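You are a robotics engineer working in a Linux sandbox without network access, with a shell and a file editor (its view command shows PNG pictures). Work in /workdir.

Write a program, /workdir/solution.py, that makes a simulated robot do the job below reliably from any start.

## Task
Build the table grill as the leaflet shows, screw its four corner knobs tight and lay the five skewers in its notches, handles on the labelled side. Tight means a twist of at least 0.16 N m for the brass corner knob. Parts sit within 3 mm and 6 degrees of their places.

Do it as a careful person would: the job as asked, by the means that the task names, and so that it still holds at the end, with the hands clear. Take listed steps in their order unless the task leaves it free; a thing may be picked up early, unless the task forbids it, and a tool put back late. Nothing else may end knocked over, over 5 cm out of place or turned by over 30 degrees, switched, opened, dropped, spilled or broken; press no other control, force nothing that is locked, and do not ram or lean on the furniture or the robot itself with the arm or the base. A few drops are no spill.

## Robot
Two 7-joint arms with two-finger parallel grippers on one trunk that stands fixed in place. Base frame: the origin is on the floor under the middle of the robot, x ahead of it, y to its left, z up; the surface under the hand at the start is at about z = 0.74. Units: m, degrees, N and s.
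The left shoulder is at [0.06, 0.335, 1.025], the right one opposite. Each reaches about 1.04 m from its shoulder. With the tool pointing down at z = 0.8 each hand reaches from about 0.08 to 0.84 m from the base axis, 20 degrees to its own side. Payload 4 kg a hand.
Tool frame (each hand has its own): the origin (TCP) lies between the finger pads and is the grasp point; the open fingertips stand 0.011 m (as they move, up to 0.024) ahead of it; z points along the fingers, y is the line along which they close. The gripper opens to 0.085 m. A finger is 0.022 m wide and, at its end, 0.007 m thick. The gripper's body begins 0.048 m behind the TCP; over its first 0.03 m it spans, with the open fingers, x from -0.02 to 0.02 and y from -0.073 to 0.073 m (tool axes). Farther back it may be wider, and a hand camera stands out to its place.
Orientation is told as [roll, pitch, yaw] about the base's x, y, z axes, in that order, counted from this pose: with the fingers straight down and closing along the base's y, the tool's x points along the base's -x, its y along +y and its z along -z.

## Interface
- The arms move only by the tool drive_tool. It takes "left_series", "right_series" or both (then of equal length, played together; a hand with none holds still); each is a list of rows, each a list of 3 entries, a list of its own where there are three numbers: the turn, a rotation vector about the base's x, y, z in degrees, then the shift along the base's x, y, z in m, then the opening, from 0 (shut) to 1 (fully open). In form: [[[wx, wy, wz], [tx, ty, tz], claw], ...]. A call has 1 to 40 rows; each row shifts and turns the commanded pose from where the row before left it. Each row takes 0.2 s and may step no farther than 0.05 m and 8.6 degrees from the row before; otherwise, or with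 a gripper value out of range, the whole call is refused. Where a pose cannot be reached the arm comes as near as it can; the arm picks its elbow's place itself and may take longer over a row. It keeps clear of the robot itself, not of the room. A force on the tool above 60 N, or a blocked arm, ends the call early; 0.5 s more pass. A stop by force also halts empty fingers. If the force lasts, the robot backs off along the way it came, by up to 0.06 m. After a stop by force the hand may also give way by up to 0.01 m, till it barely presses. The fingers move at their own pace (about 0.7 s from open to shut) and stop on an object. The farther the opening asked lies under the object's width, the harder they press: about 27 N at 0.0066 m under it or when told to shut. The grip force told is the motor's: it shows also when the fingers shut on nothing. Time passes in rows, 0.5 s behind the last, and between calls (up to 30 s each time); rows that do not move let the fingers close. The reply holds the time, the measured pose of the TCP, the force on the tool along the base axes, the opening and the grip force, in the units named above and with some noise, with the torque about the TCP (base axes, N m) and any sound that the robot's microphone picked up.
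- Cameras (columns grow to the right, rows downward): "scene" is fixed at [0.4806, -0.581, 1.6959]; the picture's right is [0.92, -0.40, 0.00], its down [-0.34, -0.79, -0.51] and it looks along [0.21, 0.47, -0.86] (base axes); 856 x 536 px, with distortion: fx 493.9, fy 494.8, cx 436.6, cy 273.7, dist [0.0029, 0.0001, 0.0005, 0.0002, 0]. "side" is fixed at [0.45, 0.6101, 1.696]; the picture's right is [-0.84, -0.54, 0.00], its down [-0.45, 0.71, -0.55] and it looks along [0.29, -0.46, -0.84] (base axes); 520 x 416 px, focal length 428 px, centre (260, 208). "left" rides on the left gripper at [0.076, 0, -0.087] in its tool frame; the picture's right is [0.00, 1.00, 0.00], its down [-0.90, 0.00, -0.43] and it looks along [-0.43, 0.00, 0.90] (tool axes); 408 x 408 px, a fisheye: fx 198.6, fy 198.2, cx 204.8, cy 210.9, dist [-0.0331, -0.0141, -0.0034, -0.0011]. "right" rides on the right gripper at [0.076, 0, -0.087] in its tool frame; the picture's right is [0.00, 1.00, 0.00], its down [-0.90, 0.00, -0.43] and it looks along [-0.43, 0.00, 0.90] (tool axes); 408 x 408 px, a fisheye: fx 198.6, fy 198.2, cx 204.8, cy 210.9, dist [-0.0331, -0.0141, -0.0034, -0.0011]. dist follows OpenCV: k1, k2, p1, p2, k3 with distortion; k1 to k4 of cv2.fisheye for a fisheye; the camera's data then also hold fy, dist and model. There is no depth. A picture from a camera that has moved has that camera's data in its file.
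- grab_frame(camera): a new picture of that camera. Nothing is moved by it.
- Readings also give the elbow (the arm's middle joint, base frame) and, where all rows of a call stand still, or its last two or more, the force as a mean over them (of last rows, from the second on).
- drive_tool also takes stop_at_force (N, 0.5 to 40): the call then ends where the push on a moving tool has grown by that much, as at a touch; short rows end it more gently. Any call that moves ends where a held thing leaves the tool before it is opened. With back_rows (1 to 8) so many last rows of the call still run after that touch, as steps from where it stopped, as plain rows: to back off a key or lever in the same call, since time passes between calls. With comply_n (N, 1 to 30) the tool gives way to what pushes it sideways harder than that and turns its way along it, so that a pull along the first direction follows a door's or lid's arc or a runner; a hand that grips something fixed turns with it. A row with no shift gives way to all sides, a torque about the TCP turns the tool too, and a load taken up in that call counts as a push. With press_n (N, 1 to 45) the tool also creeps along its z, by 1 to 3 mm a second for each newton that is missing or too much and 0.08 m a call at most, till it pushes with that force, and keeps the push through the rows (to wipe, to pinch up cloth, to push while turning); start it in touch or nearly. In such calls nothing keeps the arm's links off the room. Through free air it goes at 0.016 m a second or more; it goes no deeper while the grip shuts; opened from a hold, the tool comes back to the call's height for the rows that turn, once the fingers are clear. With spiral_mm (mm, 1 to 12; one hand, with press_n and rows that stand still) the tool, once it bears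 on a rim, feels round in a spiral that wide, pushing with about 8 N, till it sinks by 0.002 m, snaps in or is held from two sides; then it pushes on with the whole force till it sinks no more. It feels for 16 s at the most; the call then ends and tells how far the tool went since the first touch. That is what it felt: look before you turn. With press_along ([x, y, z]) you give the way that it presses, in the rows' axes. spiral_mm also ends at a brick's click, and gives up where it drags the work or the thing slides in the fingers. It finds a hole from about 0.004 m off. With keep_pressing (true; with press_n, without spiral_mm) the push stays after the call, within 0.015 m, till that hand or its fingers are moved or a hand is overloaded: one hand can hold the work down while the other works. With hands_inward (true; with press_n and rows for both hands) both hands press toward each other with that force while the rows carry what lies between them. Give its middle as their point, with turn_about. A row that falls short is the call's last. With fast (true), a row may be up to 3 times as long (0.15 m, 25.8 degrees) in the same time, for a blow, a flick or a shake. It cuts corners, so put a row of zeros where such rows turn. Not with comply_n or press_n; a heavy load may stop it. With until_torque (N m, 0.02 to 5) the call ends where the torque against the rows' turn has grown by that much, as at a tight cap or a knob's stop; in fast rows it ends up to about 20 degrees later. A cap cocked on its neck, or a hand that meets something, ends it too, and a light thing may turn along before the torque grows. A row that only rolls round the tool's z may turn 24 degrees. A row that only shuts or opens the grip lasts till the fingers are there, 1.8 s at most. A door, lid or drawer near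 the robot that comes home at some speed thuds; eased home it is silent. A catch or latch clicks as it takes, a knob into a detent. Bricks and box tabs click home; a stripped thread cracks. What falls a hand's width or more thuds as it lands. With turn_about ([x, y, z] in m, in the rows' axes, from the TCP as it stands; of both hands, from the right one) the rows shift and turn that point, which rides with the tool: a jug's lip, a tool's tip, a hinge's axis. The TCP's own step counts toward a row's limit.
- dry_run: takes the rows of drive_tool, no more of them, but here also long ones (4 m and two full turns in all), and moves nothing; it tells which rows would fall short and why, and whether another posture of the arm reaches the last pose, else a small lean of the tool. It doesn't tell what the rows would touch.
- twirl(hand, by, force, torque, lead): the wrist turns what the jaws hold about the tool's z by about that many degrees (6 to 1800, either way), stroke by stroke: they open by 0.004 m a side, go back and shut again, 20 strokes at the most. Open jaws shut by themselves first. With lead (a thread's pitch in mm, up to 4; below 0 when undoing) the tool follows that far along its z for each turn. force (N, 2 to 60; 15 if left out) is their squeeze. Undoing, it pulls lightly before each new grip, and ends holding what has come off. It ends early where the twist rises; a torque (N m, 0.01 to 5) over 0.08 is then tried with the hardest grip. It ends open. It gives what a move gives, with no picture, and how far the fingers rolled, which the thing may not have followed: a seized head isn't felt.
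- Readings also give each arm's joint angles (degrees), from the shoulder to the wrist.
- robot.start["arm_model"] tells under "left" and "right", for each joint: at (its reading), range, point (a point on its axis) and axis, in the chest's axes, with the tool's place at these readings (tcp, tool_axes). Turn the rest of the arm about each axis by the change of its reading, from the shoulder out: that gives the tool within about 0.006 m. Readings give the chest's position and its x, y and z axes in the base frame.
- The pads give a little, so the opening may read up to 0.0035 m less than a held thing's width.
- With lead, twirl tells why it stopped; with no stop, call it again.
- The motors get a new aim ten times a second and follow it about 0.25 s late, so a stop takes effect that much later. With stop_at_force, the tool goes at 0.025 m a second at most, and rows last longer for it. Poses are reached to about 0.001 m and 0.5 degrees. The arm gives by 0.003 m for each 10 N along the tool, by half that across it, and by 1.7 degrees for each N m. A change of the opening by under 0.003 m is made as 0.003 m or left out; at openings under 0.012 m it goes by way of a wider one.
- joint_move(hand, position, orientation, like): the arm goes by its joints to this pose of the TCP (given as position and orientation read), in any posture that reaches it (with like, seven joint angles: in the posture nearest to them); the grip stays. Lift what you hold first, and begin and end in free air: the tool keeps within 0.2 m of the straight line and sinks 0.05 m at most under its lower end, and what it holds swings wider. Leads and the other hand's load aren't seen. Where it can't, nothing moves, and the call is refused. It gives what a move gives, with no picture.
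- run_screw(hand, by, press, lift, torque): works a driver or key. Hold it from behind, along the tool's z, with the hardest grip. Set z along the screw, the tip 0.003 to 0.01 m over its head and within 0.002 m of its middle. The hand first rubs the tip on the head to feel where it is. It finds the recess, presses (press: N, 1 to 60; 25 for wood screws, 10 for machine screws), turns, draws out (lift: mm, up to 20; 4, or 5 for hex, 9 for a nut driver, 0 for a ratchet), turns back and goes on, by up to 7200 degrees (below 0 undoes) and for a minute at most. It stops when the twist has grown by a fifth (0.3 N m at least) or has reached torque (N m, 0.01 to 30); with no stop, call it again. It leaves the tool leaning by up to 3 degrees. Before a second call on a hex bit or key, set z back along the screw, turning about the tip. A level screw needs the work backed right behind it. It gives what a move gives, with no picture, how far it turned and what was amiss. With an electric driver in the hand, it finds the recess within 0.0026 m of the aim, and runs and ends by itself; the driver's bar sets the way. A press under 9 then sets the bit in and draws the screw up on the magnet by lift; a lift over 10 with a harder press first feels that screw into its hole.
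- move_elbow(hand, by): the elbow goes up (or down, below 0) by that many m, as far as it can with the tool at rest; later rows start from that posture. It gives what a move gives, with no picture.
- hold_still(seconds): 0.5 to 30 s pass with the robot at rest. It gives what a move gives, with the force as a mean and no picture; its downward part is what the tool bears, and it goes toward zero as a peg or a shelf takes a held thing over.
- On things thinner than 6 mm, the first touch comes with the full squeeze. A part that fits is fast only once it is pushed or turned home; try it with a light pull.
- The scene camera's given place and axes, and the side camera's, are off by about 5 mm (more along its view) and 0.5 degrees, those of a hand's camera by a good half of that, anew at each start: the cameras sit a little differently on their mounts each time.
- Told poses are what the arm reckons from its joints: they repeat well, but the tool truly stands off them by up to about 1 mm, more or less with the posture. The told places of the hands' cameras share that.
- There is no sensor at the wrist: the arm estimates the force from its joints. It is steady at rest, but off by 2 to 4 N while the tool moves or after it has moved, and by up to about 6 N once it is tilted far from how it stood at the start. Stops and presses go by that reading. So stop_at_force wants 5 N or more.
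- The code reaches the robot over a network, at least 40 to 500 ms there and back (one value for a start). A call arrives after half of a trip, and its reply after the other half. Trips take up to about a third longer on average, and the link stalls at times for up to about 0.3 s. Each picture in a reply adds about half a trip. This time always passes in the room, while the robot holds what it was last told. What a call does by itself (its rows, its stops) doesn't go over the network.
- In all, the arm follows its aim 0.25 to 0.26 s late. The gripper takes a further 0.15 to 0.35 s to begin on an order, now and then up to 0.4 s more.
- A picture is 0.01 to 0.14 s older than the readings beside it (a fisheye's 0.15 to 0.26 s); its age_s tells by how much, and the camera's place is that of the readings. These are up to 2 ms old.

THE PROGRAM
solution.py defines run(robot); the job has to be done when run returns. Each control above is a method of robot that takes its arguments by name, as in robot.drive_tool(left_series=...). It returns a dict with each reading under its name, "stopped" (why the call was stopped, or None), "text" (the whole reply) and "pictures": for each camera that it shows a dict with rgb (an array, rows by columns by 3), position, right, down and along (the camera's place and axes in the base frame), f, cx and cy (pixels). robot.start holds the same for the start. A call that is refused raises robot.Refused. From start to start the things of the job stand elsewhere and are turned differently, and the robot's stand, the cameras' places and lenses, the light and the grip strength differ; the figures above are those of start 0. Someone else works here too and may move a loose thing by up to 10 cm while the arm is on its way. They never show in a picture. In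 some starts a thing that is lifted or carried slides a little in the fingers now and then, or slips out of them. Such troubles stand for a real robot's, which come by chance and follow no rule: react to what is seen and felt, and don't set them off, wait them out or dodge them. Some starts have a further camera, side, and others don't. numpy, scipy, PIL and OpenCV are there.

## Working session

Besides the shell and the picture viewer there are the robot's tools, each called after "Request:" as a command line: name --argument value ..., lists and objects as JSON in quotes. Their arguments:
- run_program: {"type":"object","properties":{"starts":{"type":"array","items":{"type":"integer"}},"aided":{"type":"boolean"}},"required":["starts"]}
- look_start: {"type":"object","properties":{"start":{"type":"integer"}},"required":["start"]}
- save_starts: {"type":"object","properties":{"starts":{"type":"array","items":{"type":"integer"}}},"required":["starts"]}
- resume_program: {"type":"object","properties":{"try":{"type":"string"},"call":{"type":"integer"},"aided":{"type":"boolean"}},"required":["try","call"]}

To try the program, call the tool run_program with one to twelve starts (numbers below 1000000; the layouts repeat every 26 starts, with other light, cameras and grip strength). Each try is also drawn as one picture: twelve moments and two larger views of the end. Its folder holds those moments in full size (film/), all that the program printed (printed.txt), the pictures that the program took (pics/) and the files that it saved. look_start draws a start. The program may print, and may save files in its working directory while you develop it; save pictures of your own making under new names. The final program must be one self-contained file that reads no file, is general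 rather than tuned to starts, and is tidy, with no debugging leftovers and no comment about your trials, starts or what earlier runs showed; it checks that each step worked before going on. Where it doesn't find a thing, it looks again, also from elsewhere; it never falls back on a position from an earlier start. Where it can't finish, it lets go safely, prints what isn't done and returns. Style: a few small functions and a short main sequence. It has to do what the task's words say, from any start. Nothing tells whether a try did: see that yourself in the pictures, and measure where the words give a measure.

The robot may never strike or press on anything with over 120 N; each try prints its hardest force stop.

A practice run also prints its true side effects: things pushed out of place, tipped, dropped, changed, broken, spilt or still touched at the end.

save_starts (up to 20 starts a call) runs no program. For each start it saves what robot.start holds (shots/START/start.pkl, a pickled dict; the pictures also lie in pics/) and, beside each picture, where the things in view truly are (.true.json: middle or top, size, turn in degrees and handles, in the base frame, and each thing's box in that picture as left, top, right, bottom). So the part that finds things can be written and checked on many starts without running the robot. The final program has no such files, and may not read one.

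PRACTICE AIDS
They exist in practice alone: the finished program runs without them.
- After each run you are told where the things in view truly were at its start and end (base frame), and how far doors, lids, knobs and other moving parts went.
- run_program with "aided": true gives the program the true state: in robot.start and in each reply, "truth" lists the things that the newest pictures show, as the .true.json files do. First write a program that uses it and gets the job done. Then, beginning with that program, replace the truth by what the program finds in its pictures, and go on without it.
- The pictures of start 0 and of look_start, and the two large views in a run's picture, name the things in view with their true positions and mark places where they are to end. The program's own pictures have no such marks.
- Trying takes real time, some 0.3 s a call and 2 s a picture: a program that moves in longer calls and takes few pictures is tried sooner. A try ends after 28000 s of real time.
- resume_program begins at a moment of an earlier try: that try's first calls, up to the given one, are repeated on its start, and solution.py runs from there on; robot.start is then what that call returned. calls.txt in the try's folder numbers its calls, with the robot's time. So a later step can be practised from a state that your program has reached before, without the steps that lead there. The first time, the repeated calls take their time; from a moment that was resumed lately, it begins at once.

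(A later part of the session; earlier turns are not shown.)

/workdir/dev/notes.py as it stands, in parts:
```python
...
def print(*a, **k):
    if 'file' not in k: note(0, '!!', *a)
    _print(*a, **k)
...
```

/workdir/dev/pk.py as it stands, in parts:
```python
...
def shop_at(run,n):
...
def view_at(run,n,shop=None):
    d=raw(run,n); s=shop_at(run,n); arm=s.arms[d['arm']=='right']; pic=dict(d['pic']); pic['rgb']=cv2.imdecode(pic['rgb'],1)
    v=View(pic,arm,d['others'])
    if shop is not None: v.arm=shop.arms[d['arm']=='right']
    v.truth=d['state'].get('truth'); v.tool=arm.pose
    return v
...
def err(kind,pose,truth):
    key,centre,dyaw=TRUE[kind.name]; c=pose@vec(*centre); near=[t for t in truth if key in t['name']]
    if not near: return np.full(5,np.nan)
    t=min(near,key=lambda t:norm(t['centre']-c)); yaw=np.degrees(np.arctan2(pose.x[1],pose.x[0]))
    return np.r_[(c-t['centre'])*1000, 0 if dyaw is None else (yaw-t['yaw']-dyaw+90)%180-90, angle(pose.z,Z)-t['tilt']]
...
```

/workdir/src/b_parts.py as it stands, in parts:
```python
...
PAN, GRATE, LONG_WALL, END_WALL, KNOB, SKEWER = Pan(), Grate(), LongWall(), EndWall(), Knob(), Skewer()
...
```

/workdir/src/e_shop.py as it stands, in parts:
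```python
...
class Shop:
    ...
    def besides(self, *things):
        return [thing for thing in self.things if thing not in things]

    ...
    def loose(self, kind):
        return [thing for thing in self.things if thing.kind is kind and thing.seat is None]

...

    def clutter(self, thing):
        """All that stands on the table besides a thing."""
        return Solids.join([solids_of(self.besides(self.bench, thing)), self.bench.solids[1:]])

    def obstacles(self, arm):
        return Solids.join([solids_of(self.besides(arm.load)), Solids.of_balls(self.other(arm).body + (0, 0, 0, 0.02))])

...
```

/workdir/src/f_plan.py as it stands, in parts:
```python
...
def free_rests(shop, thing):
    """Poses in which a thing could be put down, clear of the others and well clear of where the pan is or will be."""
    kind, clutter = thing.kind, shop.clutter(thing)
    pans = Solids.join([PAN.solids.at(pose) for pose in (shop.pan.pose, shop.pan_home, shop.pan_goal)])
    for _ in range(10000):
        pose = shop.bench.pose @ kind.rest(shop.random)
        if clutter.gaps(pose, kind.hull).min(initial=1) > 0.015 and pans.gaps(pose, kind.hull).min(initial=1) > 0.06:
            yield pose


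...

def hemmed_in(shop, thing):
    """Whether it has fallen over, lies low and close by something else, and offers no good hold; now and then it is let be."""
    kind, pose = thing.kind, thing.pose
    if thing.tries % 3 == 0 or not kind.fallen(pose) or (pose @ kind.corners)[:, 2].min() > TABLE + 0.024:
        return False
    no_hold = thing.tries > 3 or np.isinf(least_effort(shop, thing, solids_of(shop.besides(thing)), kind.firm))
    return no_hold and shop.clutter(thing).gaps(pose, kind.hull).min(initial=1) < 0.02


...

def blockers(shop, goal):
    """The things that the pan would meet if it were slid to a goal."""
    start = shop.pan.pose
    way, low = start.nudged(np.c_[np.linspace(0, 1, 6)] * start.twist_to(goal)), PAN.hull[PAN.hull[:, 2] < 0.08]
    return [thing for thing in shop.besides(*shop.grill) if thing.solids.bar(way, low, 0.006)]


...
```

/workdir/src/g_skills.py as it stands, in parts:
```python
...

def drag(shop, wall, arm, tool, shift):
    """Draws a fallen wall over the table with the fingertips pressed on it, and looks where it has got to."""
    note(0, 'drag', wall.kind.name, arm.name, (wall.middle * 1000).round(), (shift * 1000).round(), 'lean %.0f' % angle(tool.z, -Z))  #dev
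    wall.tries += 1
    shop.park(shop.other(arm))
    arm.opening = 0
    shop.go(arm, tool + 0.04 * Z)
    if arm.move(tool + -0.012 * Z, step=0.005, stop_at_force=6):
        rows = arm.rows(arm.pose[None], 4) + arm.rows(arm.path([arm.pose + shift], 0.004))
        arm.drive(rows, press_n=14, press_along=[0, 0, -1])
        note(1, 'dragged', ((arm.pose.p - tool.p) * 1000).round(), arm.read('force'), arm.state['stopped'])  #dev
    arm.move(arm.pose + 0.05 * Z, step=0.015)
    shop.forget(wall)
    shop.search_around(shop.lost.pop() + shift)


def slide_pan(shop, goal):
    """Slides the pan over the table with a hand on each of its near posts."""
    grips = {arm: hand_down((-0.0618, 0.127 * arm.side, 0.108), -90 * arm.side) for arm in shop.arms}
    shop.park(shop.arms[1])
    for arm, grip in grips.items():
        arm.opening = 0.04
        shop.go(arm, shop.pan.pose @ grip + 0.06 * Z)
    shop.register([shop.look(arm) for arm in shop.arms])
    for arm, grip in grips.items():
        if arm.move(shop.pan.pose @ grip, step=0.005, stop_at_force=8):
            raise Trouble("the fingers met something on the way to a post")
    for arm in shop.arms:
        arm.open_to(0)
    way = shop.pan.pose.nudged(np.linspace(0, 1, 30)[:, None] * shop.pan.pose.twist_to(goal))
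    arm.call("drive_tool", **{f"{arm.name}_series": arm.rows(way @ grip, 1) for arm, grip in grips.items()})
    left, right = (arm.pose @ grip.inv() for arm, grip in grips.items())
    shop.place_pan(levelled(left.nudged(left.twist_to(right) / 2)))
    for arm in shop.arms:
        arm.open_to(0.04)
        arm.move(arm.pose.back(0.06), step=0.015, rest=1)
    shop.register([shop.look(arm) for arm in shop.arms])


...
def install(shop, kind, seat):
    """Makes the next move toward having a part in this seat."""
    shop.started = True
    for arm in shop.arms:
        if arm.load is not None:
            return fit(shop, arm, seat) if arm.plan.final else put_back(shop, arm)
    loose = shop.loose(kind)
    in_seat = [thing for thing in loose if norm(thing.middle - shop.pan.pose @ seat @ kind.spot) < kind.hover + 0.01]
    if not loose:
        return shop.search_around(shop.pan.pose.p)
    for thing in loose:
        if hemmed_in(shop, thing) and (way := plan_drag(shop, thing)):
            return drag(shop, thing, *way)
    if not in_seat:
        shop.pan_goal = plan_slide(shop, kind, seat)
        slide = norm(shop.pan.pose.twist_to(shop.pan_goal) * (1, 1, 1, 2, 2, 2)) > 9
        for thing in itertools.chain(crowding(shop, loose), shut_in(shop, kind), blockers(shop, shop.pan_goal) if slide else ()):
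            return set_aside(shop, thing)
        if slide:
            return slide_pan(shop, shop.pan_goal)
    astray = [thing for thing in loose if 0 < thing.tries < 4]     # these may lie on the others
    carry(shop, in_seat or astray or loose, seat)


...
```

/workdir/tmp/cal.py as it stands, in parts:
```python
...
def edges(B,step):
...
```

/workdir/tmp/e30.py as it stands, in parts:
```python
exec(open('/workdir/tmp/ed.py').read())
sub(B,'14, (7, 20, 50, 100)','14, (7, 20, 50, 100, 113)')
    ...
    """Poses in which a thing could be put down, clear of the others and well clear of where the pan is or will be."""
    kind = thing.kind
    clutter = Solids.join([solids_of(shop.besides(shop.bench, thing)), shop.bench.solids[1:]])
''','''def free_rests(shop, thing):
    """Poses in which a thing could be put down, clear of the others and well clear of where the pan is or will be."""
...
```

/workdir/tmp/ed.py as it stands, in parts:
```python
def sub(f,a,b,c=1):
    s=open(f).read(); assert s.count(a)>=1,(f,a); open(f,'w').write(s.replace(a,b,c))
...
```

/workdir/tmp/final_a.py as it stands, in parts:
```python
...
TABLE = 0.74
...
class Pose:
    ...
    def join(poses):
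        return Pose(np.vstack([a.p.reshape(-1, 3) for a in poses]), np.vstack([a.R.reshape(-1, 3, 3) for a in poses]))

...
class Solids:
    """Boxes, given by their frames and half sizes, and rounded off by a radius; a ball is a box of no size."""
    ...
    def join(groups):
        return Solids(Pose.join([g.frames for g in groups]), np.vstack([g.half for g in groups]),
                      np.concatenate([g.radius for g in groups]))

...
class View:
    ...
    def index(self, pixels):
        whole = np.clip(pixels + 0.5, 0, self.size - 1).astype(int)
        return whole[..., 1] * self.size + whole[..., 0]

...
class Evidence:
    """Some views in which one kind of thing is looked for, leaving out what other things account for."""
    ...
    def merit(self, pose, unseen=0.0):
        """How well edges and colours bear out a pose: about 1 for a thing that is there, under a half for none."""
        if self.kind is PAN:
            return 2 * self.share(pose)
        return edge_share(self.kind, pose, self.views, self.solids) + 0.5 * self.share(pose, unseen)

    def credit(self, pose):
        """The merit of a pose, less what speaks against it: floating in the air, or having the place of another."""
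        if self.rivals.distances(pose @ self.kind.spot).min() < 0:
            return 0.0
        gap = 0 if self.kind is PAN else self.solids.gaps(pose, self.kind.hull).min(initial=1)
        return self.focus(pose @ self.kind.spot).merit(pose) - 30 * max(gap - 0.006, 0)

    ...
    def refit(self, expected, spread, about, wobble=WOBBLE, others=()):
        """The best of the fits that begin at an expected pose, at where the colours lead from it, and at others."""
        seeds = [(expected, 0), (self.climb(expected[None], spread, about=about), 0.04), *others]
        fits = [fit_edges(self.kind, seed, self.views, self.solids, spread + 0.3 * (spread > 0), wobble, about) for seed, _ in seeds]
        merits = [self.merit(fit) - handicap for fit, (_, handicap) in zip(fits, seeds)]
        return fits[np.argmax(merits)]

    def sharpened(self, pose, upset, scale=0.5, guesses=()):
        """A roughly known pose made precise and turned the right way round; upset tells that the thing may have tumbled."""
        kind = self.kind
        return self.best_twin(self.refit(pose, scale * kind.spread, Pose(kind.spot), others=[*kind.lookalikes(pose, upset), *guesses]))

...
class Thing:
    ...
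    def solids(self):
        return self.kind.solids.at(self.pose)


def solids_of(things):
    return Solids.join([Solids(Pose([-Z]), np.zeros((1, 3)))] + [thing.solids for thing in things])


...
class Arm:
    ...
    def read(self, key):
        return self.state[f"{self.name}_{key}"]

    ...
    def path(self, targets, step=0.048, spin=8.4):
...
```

```bash
cd /workdir && sed -n 200,345p src/b_parts.py; grep -n -B12 -A4 "struck" runs/031_start132/log.txt | cut -c1-200; grep -c "stuck" runs/02[78]_*/log.txt | grep -v ":0"
```

```text
            self.edge_solids = Solids.drawn(self.edge_boxes)
            self.edges = sharp_edges(self.edge_solids, 0.004) if self.edges is None else self.edges
        self.patches, self.marks, lines = np.array(self.patches), np.array(self.marks), np.reshape(self.lines, (-1, 6))
        self.line_points, self.line_steps, self.spot = lines[:, :3] * MM, lines[:, 3:], vec(*self.spot) * MM
        areas = norm(self.patches[:, 3:6])
        self.mean_size = areas.sum() / 4 + 0.6 * self.line_width * norm(self.line_steps).sum()
        self.cover = MM * (np.c_[self.patches[:, :3], 0.7 * np.sqrt(areas) + 1] if self.cover is None else self.cover)
        self.corners = np.vstack([c + h * grid(*[PLUS_MINUS] * 3) for c, h in zip(self.solids.frames.p, self.solids.half)])
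        self.spread, self.slide = vec(*self.spread), vec(*self.slide)
        if self.loose:
            skin = MM * np.array([(*row[:3], 2) for box in self.boxes for row in box_patches(box, "red", 16)])
            self.landmarks = skin[::1 + len(skin) // 16, :3] + MM * Z
            self.hull = skin if self.hull is None else MM * self.hull
        body = hand_balls(0.02)[hand_balls(0.02)[:, 2] < -0.05]
        self.grasps = [g for g in self.grasps if self.solids.gaps(g.hold, body).min(initial=1) > 0.003]
        if self.grasps:
            self.picks, self.holds = (Pose.join([g[i] for g in self.grasps]) for i in (0, 1))
            self.firm = np.array([g.firm for g in self.grasps])

    def like(self, pose, model):
        """Of the poses that are as good as one, that which is turned most like a model."""
        poses = pose @ self.same
        return poses[norm(model.twist_to(poses)[:, 3:]).argmin()]

    def fallen(self, pose):
        return False

    def lookalikes(self, pose, upset):
        """Other poses that may be the true one, each with how much better it has to fit to be believed."""
        return [(pose @ miss, 0.04) for miss in self.near_misses]

    def rest(self, random):
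        """A pose in which it can be put down, drawn by lot, in the bench's frame."""
        place = vec(random.uniform(-0.22, 0.15), random.uniform(-0.55, 0.55) * random.choice((0.5, 1)), 0)
        pose = Pose(place, turn(Z, random.uniform(0, 360))) @ self.rests[random.integers(len(self.rests))]
        overhang = (pose @ self.corners).clip((-0.215, -0.59, -1), (1, 0.59, 1)) - pose @ self.corners
        return pose + (overhang.max(0) + overhang.min(0))


class Pan(Kind):
    name = "pan"
    edge_boxes = pan_drawing()
    boxes = edge_boxes + [(span(3, 65 * s), span(3, 130 * t), (110, 122)) for s, t in grid(PLUS_MINUS, PLUS_MINUS)]
    patches = box_patches((span(68), span(133), (20, 38)), "steel", 20)
    lines = [row for x in (-67.7, -61.2, 61.2, 67.7) for row in strokes((x, -120, 40), (x, 120, 40), 20)] + [
        row for y in (-133, -120, 0, 120, 133) for row in strokes((-55, y, 40), (55, y, 40), 20)]
    line_width = 15
    colour, spot, spot_size, heights = "steel", (0, 0, 30), 110, (30,)
    mimics, cover = ("handle", "iron"), grid((-65, 65), (-130, 130), range(5, 115, 8), [8])
    yaws = range(-90, 90, 10)
    spread = (12, 12, 0, 0, 0, 5)


class Grate(Kind):
    name = "grate"
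    fin = (span(19.5), span(6), (6, 28))
    boxes = [fin, (span(60), span(57.5), (0, 6))]
    edge_boxes = [fin] + [(span(4.25, 55.75 * s), span(57.5), (0, 6)) for s in PLUS_MINUS] + [
        (span(52), span(3.8, 13.42 * i), (0, 6)) for i in range(-4, 5)]
    patches = box_patches(boxes[1], "iron", 12)
    lines = [row for y in np.arange(-57.5, 58, 11.5) for row in strokes((-50, y, 6), (50, y, 6), 20)] + [
        row for x in (-60, 60) for row in strokes((x, -57, 6), (x, 57, 6), 12)]
    line_width = 12
    colour, spot, spot_size, heights = "iron", (0, 0, 6), 90, (6, 40)
    yaws = range(0, 180, 10)
    spread = (8, 8, 5, 5, 5, 5)
    same, near_misses = spun(Z, (0, 180)), Pose([-0.0134 * Y, 0.0134 * Y, -0.008 * X, 0.008 * X])
    grasps = pinches(0, 9, 0.012, range(0, 51, 10)) + pinches(0, 9, 0.039, range(0, 41, 10), 1, spun(Z, 90))
    seats = [Pose((0, y, 0.0335)) for y in (-0.061, 0.061)]


def outline(half):
    corners = [(-half, 0, 0), (half, 0, 0), (half, 0, 70), (-half, 0, 70)]
    return [row for i in range(4) for row in strokes(corners[i - 1], corners[i], 10)]


class Wall(Kind):
    line_width = 10
    channel = vec(1, -1, 0)
    outline_only = True
    colour, spot, spot_size, heights = "red", (0, 0, 35), 40, (5, 20, 40, 75)
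    twins = spun((X, X, Y, Z), (0, 180, 180, 180), (0, 0, 0.035))
    near_misses = Pose.join([spun(X, (-30, -15, 15, 30), height * Z) for height in (0, 0.07)])
    spread = (10, 10, 10, 12, 6, 6)
    tolerance = (10, 2.5, 2.2, 3, 2, 2)
    hover, watched, slide = 0.097, True, (3, 0.3, 5, 0.4, 4, 0.4)
    flat_pinches = [g for x, side in grid((0, -20, 20), PLUS_MINUS) for g in pinches(
        x, -1.8, 0.07, (0, 8), 2 + abs(x) / 20, spun(X, 90 * side) + 0.035 * Z, 0.01, False)]

    def fallen(self, pose):
        """Whether it lies on a bare face, more flat than upright."""
        return (pose @ self.same).y[:, 2].min() < -0.7

    def rest(self, random):
        """It has to lie with its top edge over the table's edge to be taken up again, if it has no handle to lie on."""
        if self is END_WALL and random.random() < 0.97:
            return super().rest(random)
        side = random.integers(-1, 2)
        edge = vec(random.uniform(-0.15, 0.1), 0.61 * side, 0) if side else vec(-0.235, random.uniform(-0.5, 0.5), 0)
        return Pose(edge, turn(Z, 180 - 90 * side)) @ Pose((-0.048, 0, 0.001), turn(Z, -90) @ turn(X, -90))


class LongWall(Wall):
    name = "long wall"
    boxes = [(span(124.5), span(1), (0, 70))]
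    edge_boxes = [(span(124.5), span(1), (0, 62))] + [(span(17.5, x), span(1), (62, 70)) for x in (-66, -22, 22, 66)] + [
        (span(16, 108.5 * s), span(1), (62, 70)) for s in PLUS_MINUS]
    marks = [(x + shift, 1.1 * s, 66, 0, s, 0, LAYER[colour]) for x, s in grid(range(-88, 89, 44), PLUS_MINUS)
             for shift, colour in ((-11, "red"), (-1, "not red"), (1, "not red"), (11, "red"))]
    patches = box_patches(boxes[0], "red", 14)
    lines = outline(124.5)
    homes = [Pose((-0.035, y, 0.003)) for y in (0.21, 0.262)]
    tilts, yaws = spun(X, range(-90, 91, 30)), range(0, 180, 10)
    same = spun(Z, (0, 180))
    grasps = [g for x, depth in grid((0, -22, 22), (38, 46)) for g in pinches(x, depth, 0.002, range(0, 56, 11), abs(x) / 30 + depth / 8 - 4.75)]
    grasps += slanted_pinches(pinches(0, 56, 0.002, range(0, 46, 15), 1), (-60, -40, -20, 20, 40, 60)) + Wall.flat_pinches
    seats = [Pose((x, 0, 0.04), turn(Z, 90)) for x in (0.065, -0.065)]


class EndWall(Wall):
    """Its handle is on the side of -y."""
    name = "end wall"
    edge_boxes = [(span(59.5), span(1), (0, 70))]
    boxes = edge_boxes + [(span(34), span(6.5, -22), span(6.5, 48)), (span(34), (-22, -1), span(2, 48))]
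    patches = box_patches(boxes[0], "red", 10)
    marks = turned_patches([(6, -29), (6, 29)], "brown", Pose((0, -22, 48), turn(Y, 90)), 8)
    lines = outline(59.5)
    homes = [Pose((-0.15, y, 0.003), turn(Z, -90)) for y in (-0.08, 0.08)]
    tilts, yaws = spun(X, range(-90, 91, 22)), range(0, 180, 10)
    grasps = [g for x in (0, -18, 18) for g in pinches(x, 55, 0.002, range(0, 46, 15), abs(x) / 20)]
    corner_pinches = [g for x in (-48, 48) for g in pinches(x, 55, 0.002, (0, 15, 30), 2)]     # these pass by the handle
    grasps = slanted_pinches(grasps, (-60, -45, -30, -15, 0, 20)) + slanted_pinches(corner_pinches, (40, 60)) + Wall.flat_pinches
    seats = [Pose((0, -0.13, 0.04)), Pose((0, 0.13, 0.04), turn(Z, 180))]
    rests = spun(X, (59, 69)) @ Pose((0, 0.022, -0.048)) + 0.0065 * Z


PITCH, THREAD = 0.001, 0.006    # how far a knob sinks in one turn, and in all
TIGHT = 0.2          # N m, with a margin over what the task asks
KNOB_PLAY = 0.034    # the opening at which the fingers roll round a knob


class Knob(Kind):
    name = "knob"
    boxes = [(span(12), span(12), (0, 23.5))]
    edge_boxes = disc(10.7, (0.2, 2.8)) + disc(6, (2.8, 8.7)) + disc(11.6, (8.7, 17.3)) + disc(8.5, (17.3, 19.8))
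    head = [(12, 8.5), (12, 17.3), (9.5, 20), (6, 22.2), (0, 23.5)]
271- 495 c181 p70   refined 0.89 0.77 long wall [670. 174. 785.] err [1.9 3.8 2.6] yaw 0.2 tilt 49.9/49.0
272- 495 c182 p70 plan long wall right 7.6 True [670. 174. 785.] lean 45 slant 41 
273- 495 c182 p70     travel right 3 1 0.000
274- 501 c183 p71     merits long wall 1 0.83 0.84 0.30 0.63 0.84
275- 501 c184 p71   refined 0.88 0.79 long wall [669. 174. 785.] err [1.4 3.9 2.9] yaw -0.0 tilt 50.2/49.0
276- 514 c184 p71   gap 0.0231 short [-0.8  0.8  0.5 -0.3 -0.4 -0.2]
277- 517 c184 p71     travel right 2 2 0.000
278- 518 c184 p71 !! While fitting long wall 1: the long wall has slipped from the hand.
279- 518 c184 p71     travel right 1 0 0.020
280- 522 c184 p71     travel left 1 0 0.020
281- 525 c184 p72     travel left 1 0 0.000
282- 528 c184 p73     travel left 1 1 0.005
283: 532 c184 p73 !! While fitting long wall 1: the left hand struck something: stopped in row 15 (left hand): the force on the tool passed its limit at 67 N (the readings are from after the stop); th
284- 532 c184 p73     shut in? end wall 0.0
285- 532 c185 p73     shut in? end wall 0.1
286- 532 c185 p73     shut in? knob 4.7
287- 532 c185 p73     shut in? skewer inf
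runs/028_start55/log.txt:1
runs/028_start66/log.txt:1
```

```bash
cd /workdir && cat dev/pk.py; cat tmp/w6.py; cat tmp/show4.py; cat build.sh; ls dev; grep -n "def judge" -A28 dev/*.py | head -70
```

```text
import sys,time,pickle,os,glob; sys.path.insert(0,'/workdir/dev'); import vw
for f in sorted(glob.glob('/workdir/src/[a-z]_*.py')): exec(compile(open(f).read(),f,'exec'))
DEBUG=os.environ.get('D')
np.set_printoptions(precision=1, suppress=True, linewidth=200)
def note(level,*a):
    if DEBUG: print('   ',*a)
def judge(*a,**k): pass
KINDS={k.name:k for k in (PAN,BENCH,LEAFLET,*PARTS)}
class FakeRobot: pass
def raw(run,n): return pickle.load(open('/workdir/runs/%s/p%03d.pkl'%(run,n),'rb'))
def shop_at(run,n):
    d=raw(run,n); r=FakeRobot(); r.start=d['state']; shop=Shop(r)
    for a in shop.arms:
        p,R,a.bias,a.white=d['arms'][a.name]; a.eye=Pose(p,turn(rotvec(R)))
    for name,p,R,seated,held in d['things']:
        t=Thing(KINDS[name],Pose(p,turn(rotvec(R)))); t.seat=True if seated else None; t.held=held; shop.things.append(t)
        if name=='pan': shop.pan=t
        if name=='bench': shop.bench=t
    shop.truth=d['state'].get('truth')
    return shop
def view_at(run,n,shop=None):
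    d=raw(run,n); s=shop_at(run,n); arm=s.arms[d['arm']=='right']; pic=dict(d['pic']); pic['rgb']=cv2.imdecode(pic['rgb'],1)
    v=View(pic,arm,d['others'])
    if shop is not None: v.arm=shop.arms[d['arm']=='right']
    v.truth=d['state'].get('truth'); v.tool=arm.pose
    return v
def draw(view,things,scale=2,colour=(0,255,0)):
    im=cv2.resize(np.ascontiguousarray(view.rgb[:,:,::-1]),None,fx=scale,fy=scale,interpolation=cv2.INTER_CUBIC)
    for k,p in things:
        q=k.patches[:,:3]*MM; P=np.vstack([k.edges[:,0],np.reshape(k.marks,(-1,7))[:,:3]*MM]) if k.edge_boxes else np.vstack([q[np.abs(dot(unit(k.patches[:,3:6]),unit(p.inv()@view.camera.p-q)))<0.3],k.line_points])
        for u in view.project(p@P): cv2.circle(im,tuple(((u+0.5)*scale-0.5).round().astype(int).tolist()),0,colour,-1)
    return im
def sheet(ims,cols,path='/workdir/tmp/o.png'):
    ims=list(ims)+[ims[0]*0]*(-len(ims)%cols)
    cv2.imwrite(path,np.vstack([np.hstack(ims[i:i+cols]) for i in range(0,len(ims),cols)]))
TRUE = {'pan': ('pan', (0, 0, 0.061), 90), 'grate': ('grate', (0, 0, 0.014), 90), 'long wall': ('notched', (0, 0, 0.035), 0),
        'end wall': ('end wall', (0, -0.014, 0.035), 0), 'knob': ('knob', (0, 0, 0.01175), None), 'skewer': ('skewer', (0, 0, 0), 90)}
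def err(kind,pose,truth):
    key,centre,dyaw=TRUE[kind.name]; c=pose@vec(*centre); near=[t for t in truth if key in t['name']]
    if not near: return np.full(5,np.nan)
    t=min(near,key=lambda t:norm(t['centre']-c)); yaw=np.degrees(np.arctan2(pose.x[1],pose.x[0]))
    return np.r_[(c-t['centre'])*1000, 0 if dyaw is None else (yaw-t['yaw']-dyaw+90)%180-90, angle(pose.z,Z)-t['tilt']]
if __name__=='__main__':
    run=sys.argv[1]; ims=[]
    for n in sys.argv[2:]:
        n=int(n); v=view_at(run,n); s=shop_at(run,n)
        im=draw(v,[(t.kind,t.pose) for t in s.things if t.kind not in (BENCH,)] if not os.environ.get('N') else [],float(os.environ.get('S',1.5)))
        cv2.putText(im,str(n),(5,20),0,0.7,(255,255,255),2); ims.append(im)
    sheet(ims,min(len(ims),int(os.environ.get('C',3))))
import sys,re; sys.path.insert(0,'/workdir/dev')
from pk import *
import pk
pk.DEBUG=1
for run,n,kind in (('029_start78',59,LONG_WALL),('029_start91',64,LONG_WALL),('029_start91',79,LONG_WALL),('029_start86',102,LONG_WALL),('029_start86',148,END_WALL),('029_start86',153,END_WALL),('029_start83',45,LONG_WALL)):
    shop=shop_at(run,n); shop.pan_home=shop.pan_goal=shop.pan.pose
    walls=[t for t in shop.loose(kind) if kind.fallen(t.pose)]
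    if not walls: print('no wall',run,n); continue
    wall=walls[0]; wall.tries=1
    t0=time.time(); h=hemmed_in(shop,wall); w=plan_drag(shop,wall)
    print(run,n,(wall.middle*1000).round(),h,w and (w[0].name,angle(w[1].z,-Z).round(),(w[2]*1000).round()),'%.1f s'%(time.time()-t0))
    if w and h: wall.pose=wall.pose+w[2]
    for seat in kind.seats:
        t0=time.time()
        if any(t.seat and t.kind is kind and norm(t.pose.p-shop.pan.pose@seat.p)<0.02 for t in shop.things): continue
        try:
            p=plan_move(shop,[wall],shop.pan.pose@seat); print('   %.1f s'%(time.time()-t0))
        except Trouble as e: print('   ',e)
import pickle, cv2, numpy as np, sys
ims=[]
for a in sys.argv[1:]:
    r,n=a.split(':')
    d=pickle.load(open(f'runs/{r}/p{int(n):03d}.pkl','rb'))
    im=cv2.imdecode(d['pic']['rgb'],1)[...,::-1].copy()
    cv2.putText(im,a,(5,15),0,0.45,(0,255,255),1)
    ims.append(im)
while len(ims)%3: ims.append(0*ims[0])
cv2.imwrite('tmp/show.png',np.vstack([np.hstack(ims[i:i+3]) for i in range(0,len(ims),3)]))
#!/bin/bash
# ./build.sh dev [experiment.py]  |  ./build.sh final
cd /workdir
if [ "$1" = final ]; then cat src/[a-z]_*.py | grep -v '#dev$' > solution.py
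else cat src/[a-z]_*.py dev/notes.py $2 > solution.py; fi
python3 -c "import ast;ast.parse(open('solution.py').read())"; python3 -m pyflakes solution.py 2>/dev/null | head
base.py
data.py
e1.py
e10.py
e11.py
e2.py
e3.py
e4.py
e5.py
e6.py
e7.py
e8.py
e9.py
fake.py
hand.py
lg.py
motion.py
notes.py
offline.py
pk.py
vw.py
vw2.py
x.py
x20.py
x23.py
x24.py
x25.py
x29.py
x31.py
dev/notes.py:27:def judge(shop, thing, tag, level=1):
dev/notes.py-28-    key, centre, dyaw = TRUE[thing.kind.name]; c = thing.pose @ vec(*centre); text = ''
dev/notes.py-29-    lists = DEV.get('truth', [])[:40 if tag == 'found' else 2]
dev/notes.py-30-    near = [t for l in lists for t in l if key in t['name']]
dev/notes.py-31-    if near:
dev/notes.py-32-        t = min(near, key=lambda t: round(norm(t['centre'] - c), 2 + (tag == 'found')) if tag == 'found' else norm(t['centre'] - c) > 0.02)
dev/notes.py-33-        if norm(t['centre'] - c) > 0.02: t = min(near, key=lambda t: norm(t['centre'] - c))
dev/notes.py-34-        yaw = np.degrees(np.arctan2(thing.pose.x[1], thing.pose.x[0]))
dev/notes.py-35-        text = 'err %s yaw %.1f tilt %.1f/%.1f' % ((c - t['centre']) * 1000, 0 if dyaw is None else (yaw - t['yaw'] - dyaw + 90) % 180 - 90, angle(thing.pose.z, Z), t['tilt'])
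dev/notes.py-36-    note(level, tag, thing.kind.name, (c * 1000).round(), text)
dev/notes.py-37-KEYS = {0: [0.4419, 0.1268, 1.0612], 1: [0.4462, 0.1102, 1.0862], 2: [0.5416, 0.0495, 1.0967], 3: [0.5029, 0.2048, 1.0571], 4: [0.495, 0.2255, 1.0127], 5: [0.4924, 0.2299, 1.0405], 6: [0.5216, 0.1518, 1.0177], 7: [0.5286, 0.1261, 1.0177], 8: [0.4113, 0.2056, 1.0898], 9: [0.4223, 0.181, 1.1117], 10: [0.4531, 0.0794, 1.0262], 11: [0.4995, 0.2139, 1.0402], 12: [0.5112, 0.1847, 1.033], 13: [0.4725, 0.2691, 1.0501], 14: [0.4883, 0.2399, 1.0089], 15: [0.4676, 0.2768, 1.0192], 16: [0.4636, 0.2835, 1.1047], 17: [0.4733, 0.2674, 1.0507], 18: [0.4199, 0.1867, 1.0712], 19: [0.4407, 0.1301, 1.0624], 20: [0.4416, 0.1284, 1.0755], 21: [0.4907, 0.2334, 1.0686], 22: [0.4777, 0.26, 1.056], 23: [0.4461, 0.1105, 1.1121], 24: [0.3246, 0.5567, 1.0609], 25: [0.4935, 0.2263, 1.0649]}
dev/notes.py-38-
dev/notes.py-39-def knob_truth(arm):
dev/notes.py-40-    if not arm.state.get("truth"): return None
dev/notes.py-41-    r = arm.robot.grab_frame(camera=arm.name)
dev/notes.py-42-    return [(t['centre'], t['yaw']) for t in r.get('truth', []) if 'knob' in t['name'] and norm(t['centre'] - arm.pose.p) < 0.04 or 'pan' in t['name']]
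--
dev/pk.py:7:def judge(*a,**k): pass
dev/pk.py-8-KINDS={k.name:k for k in (PAN,BENCH,LEAFLET,*PARTS)}
dev/pk.py-9-class FakeRobot: pass
dev/pk.py-10-def raw(run,n): return pickle.load(open('/workdir/runs/%s/p%03d.pkl'%(run,n),'rb'))
dev/pk.py-11-def shop_at(run,n):
dev/pk.py-12-    d=raw(run,n); r=FakeRobot(); r.start=d['state']; shop=Shop(r)
dev/pk.py-13-    for a in shop.arms:
dev/pk.py-14-        p,R,a.bias,a.white=d['arms'][a.name]; a.eye=Pose(p,turn(rotvec(R)))
dev/pk.py-15-    for name,p,R,seated,held in d['things']:
dev/pk.py-16-        t=Thing(KINDS[name],Pose(p,turn(rotvec(R)))); t.seat=True if seated else None; t.held=held; shop.things.append(t)
dev/pk.py-17-        if name=='pan': shop.pan=t
dev/pk.py-18-        if name=='bench': shop.bench=t
dev/pk.py-19-    shop.truth=d['state'].get('truth')
dev/pk.py-20-    return shop
dev/pk.py-21-def view_at(run,n,shop=None):
dev/pk.py-22-    d=raw(run,n); s=shop_at(run,n); arm=s.arms[d['arm']=='right']; pic=dict(d['pic']); pic['rgb']=cv2.imdecode(pic['rgb'],1)
dev/pk.py-23-    v=View(pic,arm,d['others'])
dev/pk.py-24-    if shop is not None: v.arm=shop.arms[d['arm']=='right']
dev/pk.py-25-    v.truth=d['state'].get('truth'); v.tool=arm.pose
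dev/pk.py-26-    return v
dev/pk.py-27-def draw(view,things,scale=2,colour=(0,255,0)):
dev/pk.py-28-    im=cv2.resize(np.ascontiguousarray(view.rgb[:,:,::-1]),None,fx=scale,fy=scale,interpolation=cv2.INTER_CUBIC)
dev/pk.py-29-    for k,p in things:
dev/pk.py-30-        q=k.patches[:,:3]*MM; P=np.vstack([k.edges[:,0],np.reshape(k.marks,(-1,7))[:,:3]*MM]) if k.edge_boxes else np.vstack([q[np.abs(dot(unit(k.patches[:,3:6]),unit(p.inv()@view.camera.p-q)))<0.3],k.line_points])
dev/pk.py-31-        for u in view.project(p@P): cv2.circle(im,tuple(((u+0.5)*scale-0.5).round().astype(int).tolist()),0,colour,-1)
dev/pk.py-32-    return im
dev/pk.py-33-def sheet(ims,cols,path='/workdir/tmp/o.png'):
dev/pk.py-34-    ims=list(ims)+[ims[0]*0]*(-len(ims)%cols)
dev/pk.py-35-    cv2.imwrite(path,np.vstack([np.hstack(ims[i:i+cols]) for i in range(0,len(ims),cols)]))
```

```bash
cd /workdir && python3 tmp/show4.py 031_start138:98 031_start138:99 031_start138:102 031_start138:127; grep -n "merits end wall" runs/031_start138/log.txt | tail -30
```

```text
40:  76 c 39 p20     merits end wall 0 1.24 1.20 0.40 1.20 1.24
42:  76 c 41 p20     merits end wall 0 0.92 0.88 -0.01 0.92 0.92
261: 515 c178 p78     merits end wall 0 1.04 1.00 0.08 0.64 1.04
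265: 520 c179 p79     merits end wall 0 0.97 0.93 0.01 0.16 0.97
286: 580 c186 p88     merits end wall 10 0.98 0.94 0.22 0.46 1.00
294: 590 c188 p90     merits end wall 0 1.03 0.99 0.27 0.81 1.03
298: 596 c190 p91     merits end wall 0 1.12 1.07 0.42 0.53 1.12
308: 628 c194 p94     merits end wall 8 1.10 1.06 0.85 0.93 1.13
317: 641 c198 p97     merits end wall 0 1.14 1.10 0.87 0.98 1.14
324: 654 c204 p99     merits end wall 3 1.02 0.97 0.89 1.15 1.15
331: 663 c207 p102     merits end wall 8 1.11 1.07 0.91 0.95 1.17
340: 674 c211 p105     merits end wall 8 1.01 0.97 0.71 0.81 1.08
349: 686 c215 p108     merits end wall 0 1.02 0.95 0.72 0.82 1.02
356: 700 c220 p110     merits end wall 2 1.02 0.97 1.03 1.03 1.03
363: 709 c223 p113     merits end wall 3 1.14 1.07 1.13 1.18 1.18
372: 721 c227 p116     merits end wall 8 1.08 1.04 0.81 0.94 1.09
381: 733 c230 p119     merits end wall 0 1.12 1.08 0.84 0.94 1.12
388: 747 c236 p121     merits end wall 3 0.91 0.87 1.05 1.12 1.12
395: 756 c239 p124     merits end wall 0 1.16 1.12 0.88 0.92 1.16
403: 773 c246 p126     merits end wall 0 1.27 1.20 1.23 1.21 1.27
407: 783 c252 p127     merits end wall 3 1.12 0.99 1.18 1.20 1.20
417: 802 c256 p130     merits end wall 8 1.19 1.15 0.84 0.57 1.20
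426: 814 c259 p133     merits end wall 8 0.97 0.94 0.71 0.76 1.04
```

View /workdir/tmp/show.png

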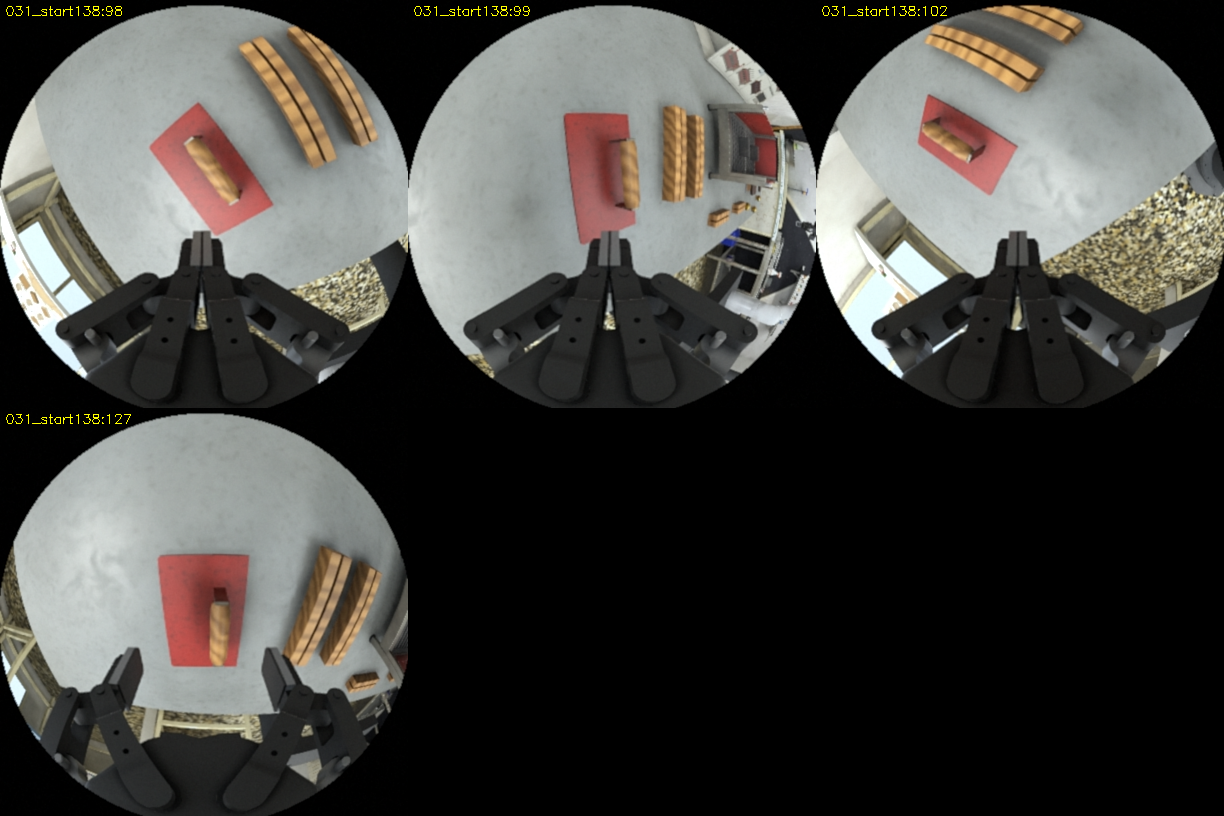

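```bash
cd /workdir && cp -r src bak_src31 && cat tmp/ed.py && cat > tmp/e32.py <<'EOF'
exec(open('/workdir/tmp/ed.py').read())
import re
def cut(f, a, b):
    s = open(f).read(); i = s.index(a); j = s.index(b, i); open(f, 'w').write(s[:i] + s[j:])
cut(F, 'def hemmed_in(', 'def blockers(')
cut(G, 'def drag(', 'def slide_pan(')
cut(G, '    for thing in loose:\n        if hemmed_in', '    if not in_seat:\n')
cut(E, '    def clutter(self', '    def obstacles(')
sub(F, "    kind, clutter = thing.kind, shop.clutter(thing)\n", "    kind = thing.kind\n    clutter = Solids.join([solids_of(shop.besides(shop.bench, thing)), shop.bench.solids[1:]])\n")
sub(C, '''    def credit(self, pose):
        """The merit of a pose, less what speaks against it: floating in the air, or having the place of another."""
''', '''    def sunk(self, pose):
        """How far a pose takes the thing into the table, beyond what a fit may be off by."""
        return max(TABLE - 0.004 - (pose @ self.kind.edges[:, 0])[:, 2].min(), 0)

    def credit(self, pose):
        """The merit of a pose, less what speaks against it: floating in the air, or having the place of another."""
''')
sub(C, "merits = [self.merit(fit) - handicap for fit, (_, handicap) in zip(fits, seeds)]", "merits = [self.merit(fit) - 30 * self.sunk(fit) - handicap for fit, (_, handicap) in zip(fits, seeds)]")
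EOF
python3 tmp/e32.py && diff -r bak_src30 src
cat > tmp/w7.py <<'EOF'
import sys,re; sys.path.insert(0,'/workdir/dev')
from pk import *
import pk
new = Evidence.sunk
def case(run, kind, n0, ns):
    out = []
    for fn in (lambda s, p: 0, new):
        Evidence.sunk = fn
        shop = shop_at(run, n0); views = [view_at(run, n, shop) for n in ns]
        t = [t for t in shop.loose(kind) if abs(t.pose.z[2]) < 0.95]
        if not t: print('none', run, n0); return
        t = t[0]
        ev = Evidence(kind, views, shop.besides(t))
        pose = ev.sharpened(t.pose, True, 0.5)
        out.append(err(kind, pose, views[-1].truth))
    print(run, ns, *out)
for ns in ((98, 99), (109, 110), (120, 121), (125, 126), (125, 126, 127)):
    case('031_start138', END_WALL, ns[-1], ns)
for ns in ((57, 58), (60, 61), (69, 70), (77, 78)):
    case('031_start132', LONG_WALL, ns[-1], ns)
EOF
python3 tmp/w7.py
```

```text
def sub(f,a,b,c=1):
    s=open(f).read(); assert s.count(a)>=1,(f,a); open(f,'w').write(s.replace(a,b,c))
def between(f,a,b,new):
    s=open(f).read(); i=s.index(a); j=s.index(b,i+1) if b else len(s); open(f,'w').write(s[:i]+new+s[j:])
A,B,C,D,E,F,G=['/workdir/src/'+n for n in ('a_geometry.py','b_parts.py','c_vision.py','d_arms.py','e_shop.py','f_plan.py','g_skills.py')]
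diff -r bak_src30/b_parts.py src/b_parts.py
223a224,226
>     def fallen(self, pose):
>         return False
> 
285a289,292
>     def fallen(self, pose):
>         """Whether it lies on a bare face, more flat than upright."""
>         return (pose @ self.same).y[:, 2].min() < -0.7
> 
323c330,331
<     grasps = slanted_pinches(grasps, (-60, -45, -30, -15, 0, 20, 40, 60)) + Wall.flat_pinches
---
>     corner_pinches = [g for x in (-48, 48) for g in pinches(x, 55, 0.002, (0, 15, 30), 2)]     # these pass by the handle
>     grasps = slanted_pinches(grasps, (-60, -45, -30, -15, 0, 20)) + slanted_pinches(corner_pinches, (40, 60)) + Wall.flat_pinches
373c381
<     colour, spot, spot_size, heights = "handle", (-95, 0, 0), 14, (7, 20, 50, 100)
---
>     colour, spot, spot_size, heights = "handle", (-95, 0, 0), 14, (7, 20, 50, 100, 113)
diff -r bak_src30/c_vision.py src/c_vision.py
259a260,263
>     def sunk(self, pose):
>         """How far a pose takes the thing into the table, beyond what a fit may be off by."""
>         return max(TABLE - 0.004 - (pose @ self.kind.edges[:, 0])[:, 2].min(), 0)
> 
287c291
<         merits = [self.merit(fit) - handicap for fit, (_, handicap) in zip(fits, seeds)]
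---
>         merits = [self.merit(fit) - 30 * self.sunk(fit) - handicap for fit, (_, handicap) in zip(fits, seeds)]
diff -r bak_src30/f_plan.py src/f_plan.py
60a61,63
>         useful = {arm: np.where(fewest(cost, 24), cost, np.inf) for arm, (cost, _) in self.bring.items()}
>         if kind.fallen(self.thing.pose):     # any hold on its top edge is a step ahead
>             useful = {arm: np.where(kind.firm, np.minimum(cost, HOPELESS - EASY), np.inf) for arm, (cost, _) in self.bring.items()}
64c67
<             onward = min((efforts(arm, kind, rest, self.solids, True, fewest(cost, 24))[0] + cost).min() for arm, (cost, _) in self.bring.items())
---
>             onward = min((efforts(arm, kind, rest, self.solids, True, cost < np.inf)[0] + cost).min() for arm, cost in useful.items())
diff -r bak_src30/g_skills.py src/g_skills.py
323c323,324
<     carry(shop, in_seat or loose, seat)
---
>     astray = [thing for thing in loose if 0 < thing.tries < 4]     # these may lie on the others
>     carry(shop, in_seat or astray or loose, seat)
031_start138 (98, 99) [ 0.5 -3.  -8.  -0.6 15.2] [ 0.2 -0.4  0.2 -0.6  0.2]
031_start138 (109, 110) [  0.3  -2.9 -18.7  -0.6 -31. ] [ 0.2 -0.7 -0.1 -0.5  0.7]
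031_start138 (120, 121) [ 0.6 -2.8 -7.2 -0.6 13.9] [-0.1  0.4  0.8 -0.8 -1. ]
031_start138 (125, 126) [ 0.4 -0.1  0.1 -0.6  0.3] [ 0.4 -0.1  0.1 -0.6  0.3]
031_start138 (125, 126, 127) [  1.   -3.  -18.2  -0.7 -30.1] [-0.2 -0.6  0.1 -0.7  0.4]
031_start132 (57, 58) [  7.3   7.7 -36.5   0.1  12.5] [  8.4 -18.7 -28.5   0.1  66.2]
031_start132 (60, 61) [  0.1 -11.3   2.4   0.2  21.8] [  0.1 -11.3   2.4   0.2  21.8]
031_start132 (69, 70) [  4.8   7.1 -35.8   0.1  12.1] [  4.8   7.1 -35.8   0.1  12.1]
031_start132 (77, 78) [1.  3.1 2.4 0.1 1.1] [1.  3.1 2.4 0.1 1.1]
```

```bash
cd /workdir && sed -n 60,125p runs/031_start140/log.txt | cut -c1-170; grep -h -B5 -A3 stuck runs/028_start55/log.txt runs/028_start66/log.txt | cut -c1-330
```

```text
  72 c 85 p20     skewer 0.96 0.94 0.93 0.23
  72 c 86 p20     skewer 0.94 0.93 0.23
  72 c 88 p20     skewer 0.93 0.23
  72 c 91 p20     skewer 0.87 0.87 0.23 -1.43
  72 c 92 p20   found skewer [ 750. -364.  761.] err [-0.2  0.9  1.4] yaw 0.0 tilt 0.2/0.0
  72 c 92 p20   found skewer [ 750. -408.  761.] err [0.3 1.  0.9] yaw 0.2 tilt 0.1/0.0
  72 c 92 p20   found skewer [ 750. -320.  762.] err [0.1 0.9 1.5] yaw 0.0 tilt 0.2/0.0
  72 c 92 p20   found skewer [ 751. -276.  762.] err [0.6 0.8 1.6] yaw 0.1 tilt 0.4/0.0
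  72 c 92 p20   found skewer [ 737. -499.  745.] err [-1.6  2.5 -2.2] yaw -0.3 tilt 1.7/1.0
  72 c 92 p20     shut in? end wall 0.0
  72 c 92 p20     shut in? end wall 0.2
  72 c 92 p20     shut in? knob 3.0
  72 c 92 p20     shut in? skewer 2.6
  72 c 93 p20 plan grate left 4.2 True [948. 324. 746.] lean 30 slant 0 
  72 c 93 p20     travel left 2 1 0.008
 106 c 93 p21     travel left 2 1 0.002
 110 c 95 p22     merits grate 0 0.75 0.54 0.54 0.53 0.75
 110 c 95 p22   refined 0.75 0.51 grate [948. 323. 750.] err [-1.4  0.5 -3.8] yaw 0.2 tilt 0.5/0.0
 110 c 95 p22 plan grate left 4.5 True [948. 323. 742.] lean 30 slant 0 
 110 c 95 p22     travel left 2 1 0.003
 116 c 97 p23     merits grate 0 0.76 0.74 0.59 0.66 0.76
 116 c 97 p23   refined 0.76 1.12 grate [948. 325. 753.] err [-0.7  1.6 -1. ] yaw 0.2 tilt 0.1/0.0
 125 c 97 p23   gap 0.0121 short [ 0.  -0.3 -0.5 -0.  -0.1  0.1]
 128 c 97 p23 stuck left stopped in row 8 (left hand): the arm was blocked; the commanded pose is now the measured one [0.9328, 0.3258, 0.7772] [0.5, 28.3, 167.3] [-3.7, 
 128 c 97 p23 !! While fitting grate 1: the left arm stopped short: stopped in row 8 (left hand): the arm was blocked; the commanded pose is now the measured one.
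 131 c 97 p23 stuck left stopped in row 8 (left hand): the arm was blocked; the commanded pose is now the measured one [0.9259, 0.3246, 0.7791] [0.9, 26.7, 167.5] [-3.3, 
 131 c 97 p23 !! While fitting grate 1: the left arm stopped short: stopped in row 8 (left hand): the arm was blocked; the commanded pose is now the measured one.
 134 c 97 p23 stuck left stopped in row 8 (left hand): the arm was blocked; the commanded pose is now the measured one [0.9168, 0.3241, 0.7815] [1.5, 24.7, 167.7] [-3.0, 
 134 c 97 p23 !! While fitting grate 1: the left arm stopped short: stopped in row 8 (left hand): the arm was blocked; the commanded pose is now the measured one.
 136 c 99 p23     travel left 1 0 -0.003
 146 c100 p23     shut in? end wall 0.0
 146 c100 p23     shut in? end wall 0.2
 146 c100 p23     shut in? knob 3.0
 146 c100 p23     shut in? skewer 2.6
 146 c100 p23 plan grate left 2.3 True [815. 338. 747.] lean 30 slant 0 
 146 c100 p23     travel left 1 0 0.000
 147 c100 p24     travel left 1 1 0.002
 151 c102 p25     merits grate 0 0.99 0.95 0.79 0.74 0.99
 151 c102 p25   refined 0.99 0.94 grate [815. 338. 755.] err [-0.4  0.8  0.5] yaw 0.2 tilt 0.6/0.0
 151 c102 p25 plan grate left 2.7 True [814. 338. 747.] lean 30 slant 0 
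 151 c102 p25     travel left 1 1 0.001
 156 c105 p26     merits grate 0 0.96 0.93 0.77 0.73 0.96
 156 c105 p26   refined 0.96 0.95 grate [815. 338. 754.] err [-0.4  0.9  0.5] yaw 0.2 tilt 0.6/0.0
 166 c105 p26   gap 0.0121 short [ 0.  -0.1  0.7  0.  -0.2 -0.2]
 168 c106 p26     travel left 1 2 -0.002
 176 c106 p27     pan 0.67 pan [754. -64. 801.] err [-0.6  0.5 -0. ] yaw -0.1 tilt 0.0/0.0
 176 c107 p27   slid [ 0.2  0.4 -0.7  0.1  0.4  0.3] 0.85
 176 c107 p27   held grate [ 754. -114.  818.] err [-0.6  0.3  0.6] yaw 0.4 tilt 0.6/1.0
 176 c107 p27   line up 0.03 [ 0.1  0.2  0.1  0.1 -0.6  0.5]
 188 c107 p27     travel left 2 1 0.000
 190 c107 p28     travel left 2 1 0.001
 194 c107 p29     pan 0.71 pan [754. -65. 801.] err [-0.8  0.5 -0. ] yaw 0.0 tilt 0.0/0.0
 194 c109 p29     merits grate 6 0.69 0.66 0.51 0.59 0.72
 194 c109 p29   refined 0.69 0.70 grate [ 754. -126.  788.] err [-1.4  1.1 -0.1] yaw 0.3 tilt 0.8/0.0
 194 c109 p29 misfit grate 0.25
 194 c110 p29     shut in? end wall 0.0
 194 c110 p29     shut in? end wall 0.2
 194 c110 p29     shut in? knob 3.0
 194 c110 p29     shut in? skewer 2.6
 194 c110 p29 plan grate left 1.6 True [659. 426. 746.] lean 20 slant 0 
 194 c110 p29     travel left 2 2 0.000
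 202 c110 p30     travel left 1 0 -0.001
 204 c112 p31     merits grate 0 1.04 1.00 0.80 0.84 1.04
 204 c112 p31   refined 1.04 1.15 grate [659. 426. 753.] err [-0.4  0.6 -0.6] yaw -0.2 tilt 0.1/0.0
 204 c112 p31 plan grate left 1.5 True [659. 426. 745.] lean 20 slant 0 
 204 c112 p31     travel left 1 0 -0.002
 163 c108 p28     travel left 1 0 0.007
 167 c111 p29     merits grate 0 0.84 0.80 0.63 0.66 0.84
 167 c111 p29   refined 0.84 0.89 grate [913. 482. 755.] 
 179 c111 p29   gap 0.04 short [-0.8  0.  -0.1  0.  -0.1  0.2]
 181 c112 p29     travel left 4 4 -0.007
 183 c112 p29 stuck left stopped in row 6 (left hand): the arm was blocked; the commanded pose is now the measured one [0.8584, 0.4807, 0.8084] [3.6, 21.4, 174.0] [-13.6, 72.6, 6.2, 27.3, -19.0, 62.3, 27.5] [2.0, -1.6, -5.9] time: 183.3 left_position: [0.8584, 0.4807, 0.8084] left_orientation: [3.6, 21.4, 174.0] left_force: [2.0
 183 c114 p29     travel left 4 5 -0.010
 199 c114 p30     pan 0.78 pan [704. 134. 801.] 
 199 c115 p30   slid [  5.5  -0.3  -0.5  -0.8 -10.5  -0.2] 0.94
--
 199 c 99 p29     travel left 1 0 0.003
 204 c102 p30     merits grate 0 1.03 1.00 0.84 0.81 1.03
 204 c102 p30   refined 1.03 1.08 grate [925. 508. 753.] 
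 215 c102 p30   gap 0.012 short [ 1.   0.2 -0.9  0.1 -0.  -0.4]
 218 c102 p30     travel left 3 3 -0.006
 220 c102 p30 stuck left stopped in row 5 (left hand): the arm was blocked; the commanded pose is now the measured one [0.8594, 0.4945, 0.7825] [1.7, 20.0, -170.9] [-13.2, 73.9, -1.6, 28.8, -1.8, 57.6, 4.9] [-6.5, -0.4, 2.8] time: 219.5 left_position: [0.8594, 0.4945, 0.7825] left_orientation: [1.7, 20.0, -170.9] left_force: [-6
 220 c103 p30     travel left 4 2 -0.006
 231 c103 p31     pan 0.70 pan [705. 135. 801.] 
 231 c103 p31   slid [ 1.8  0.5  2.3  0.2 -9.5  0.3] 0.87
```

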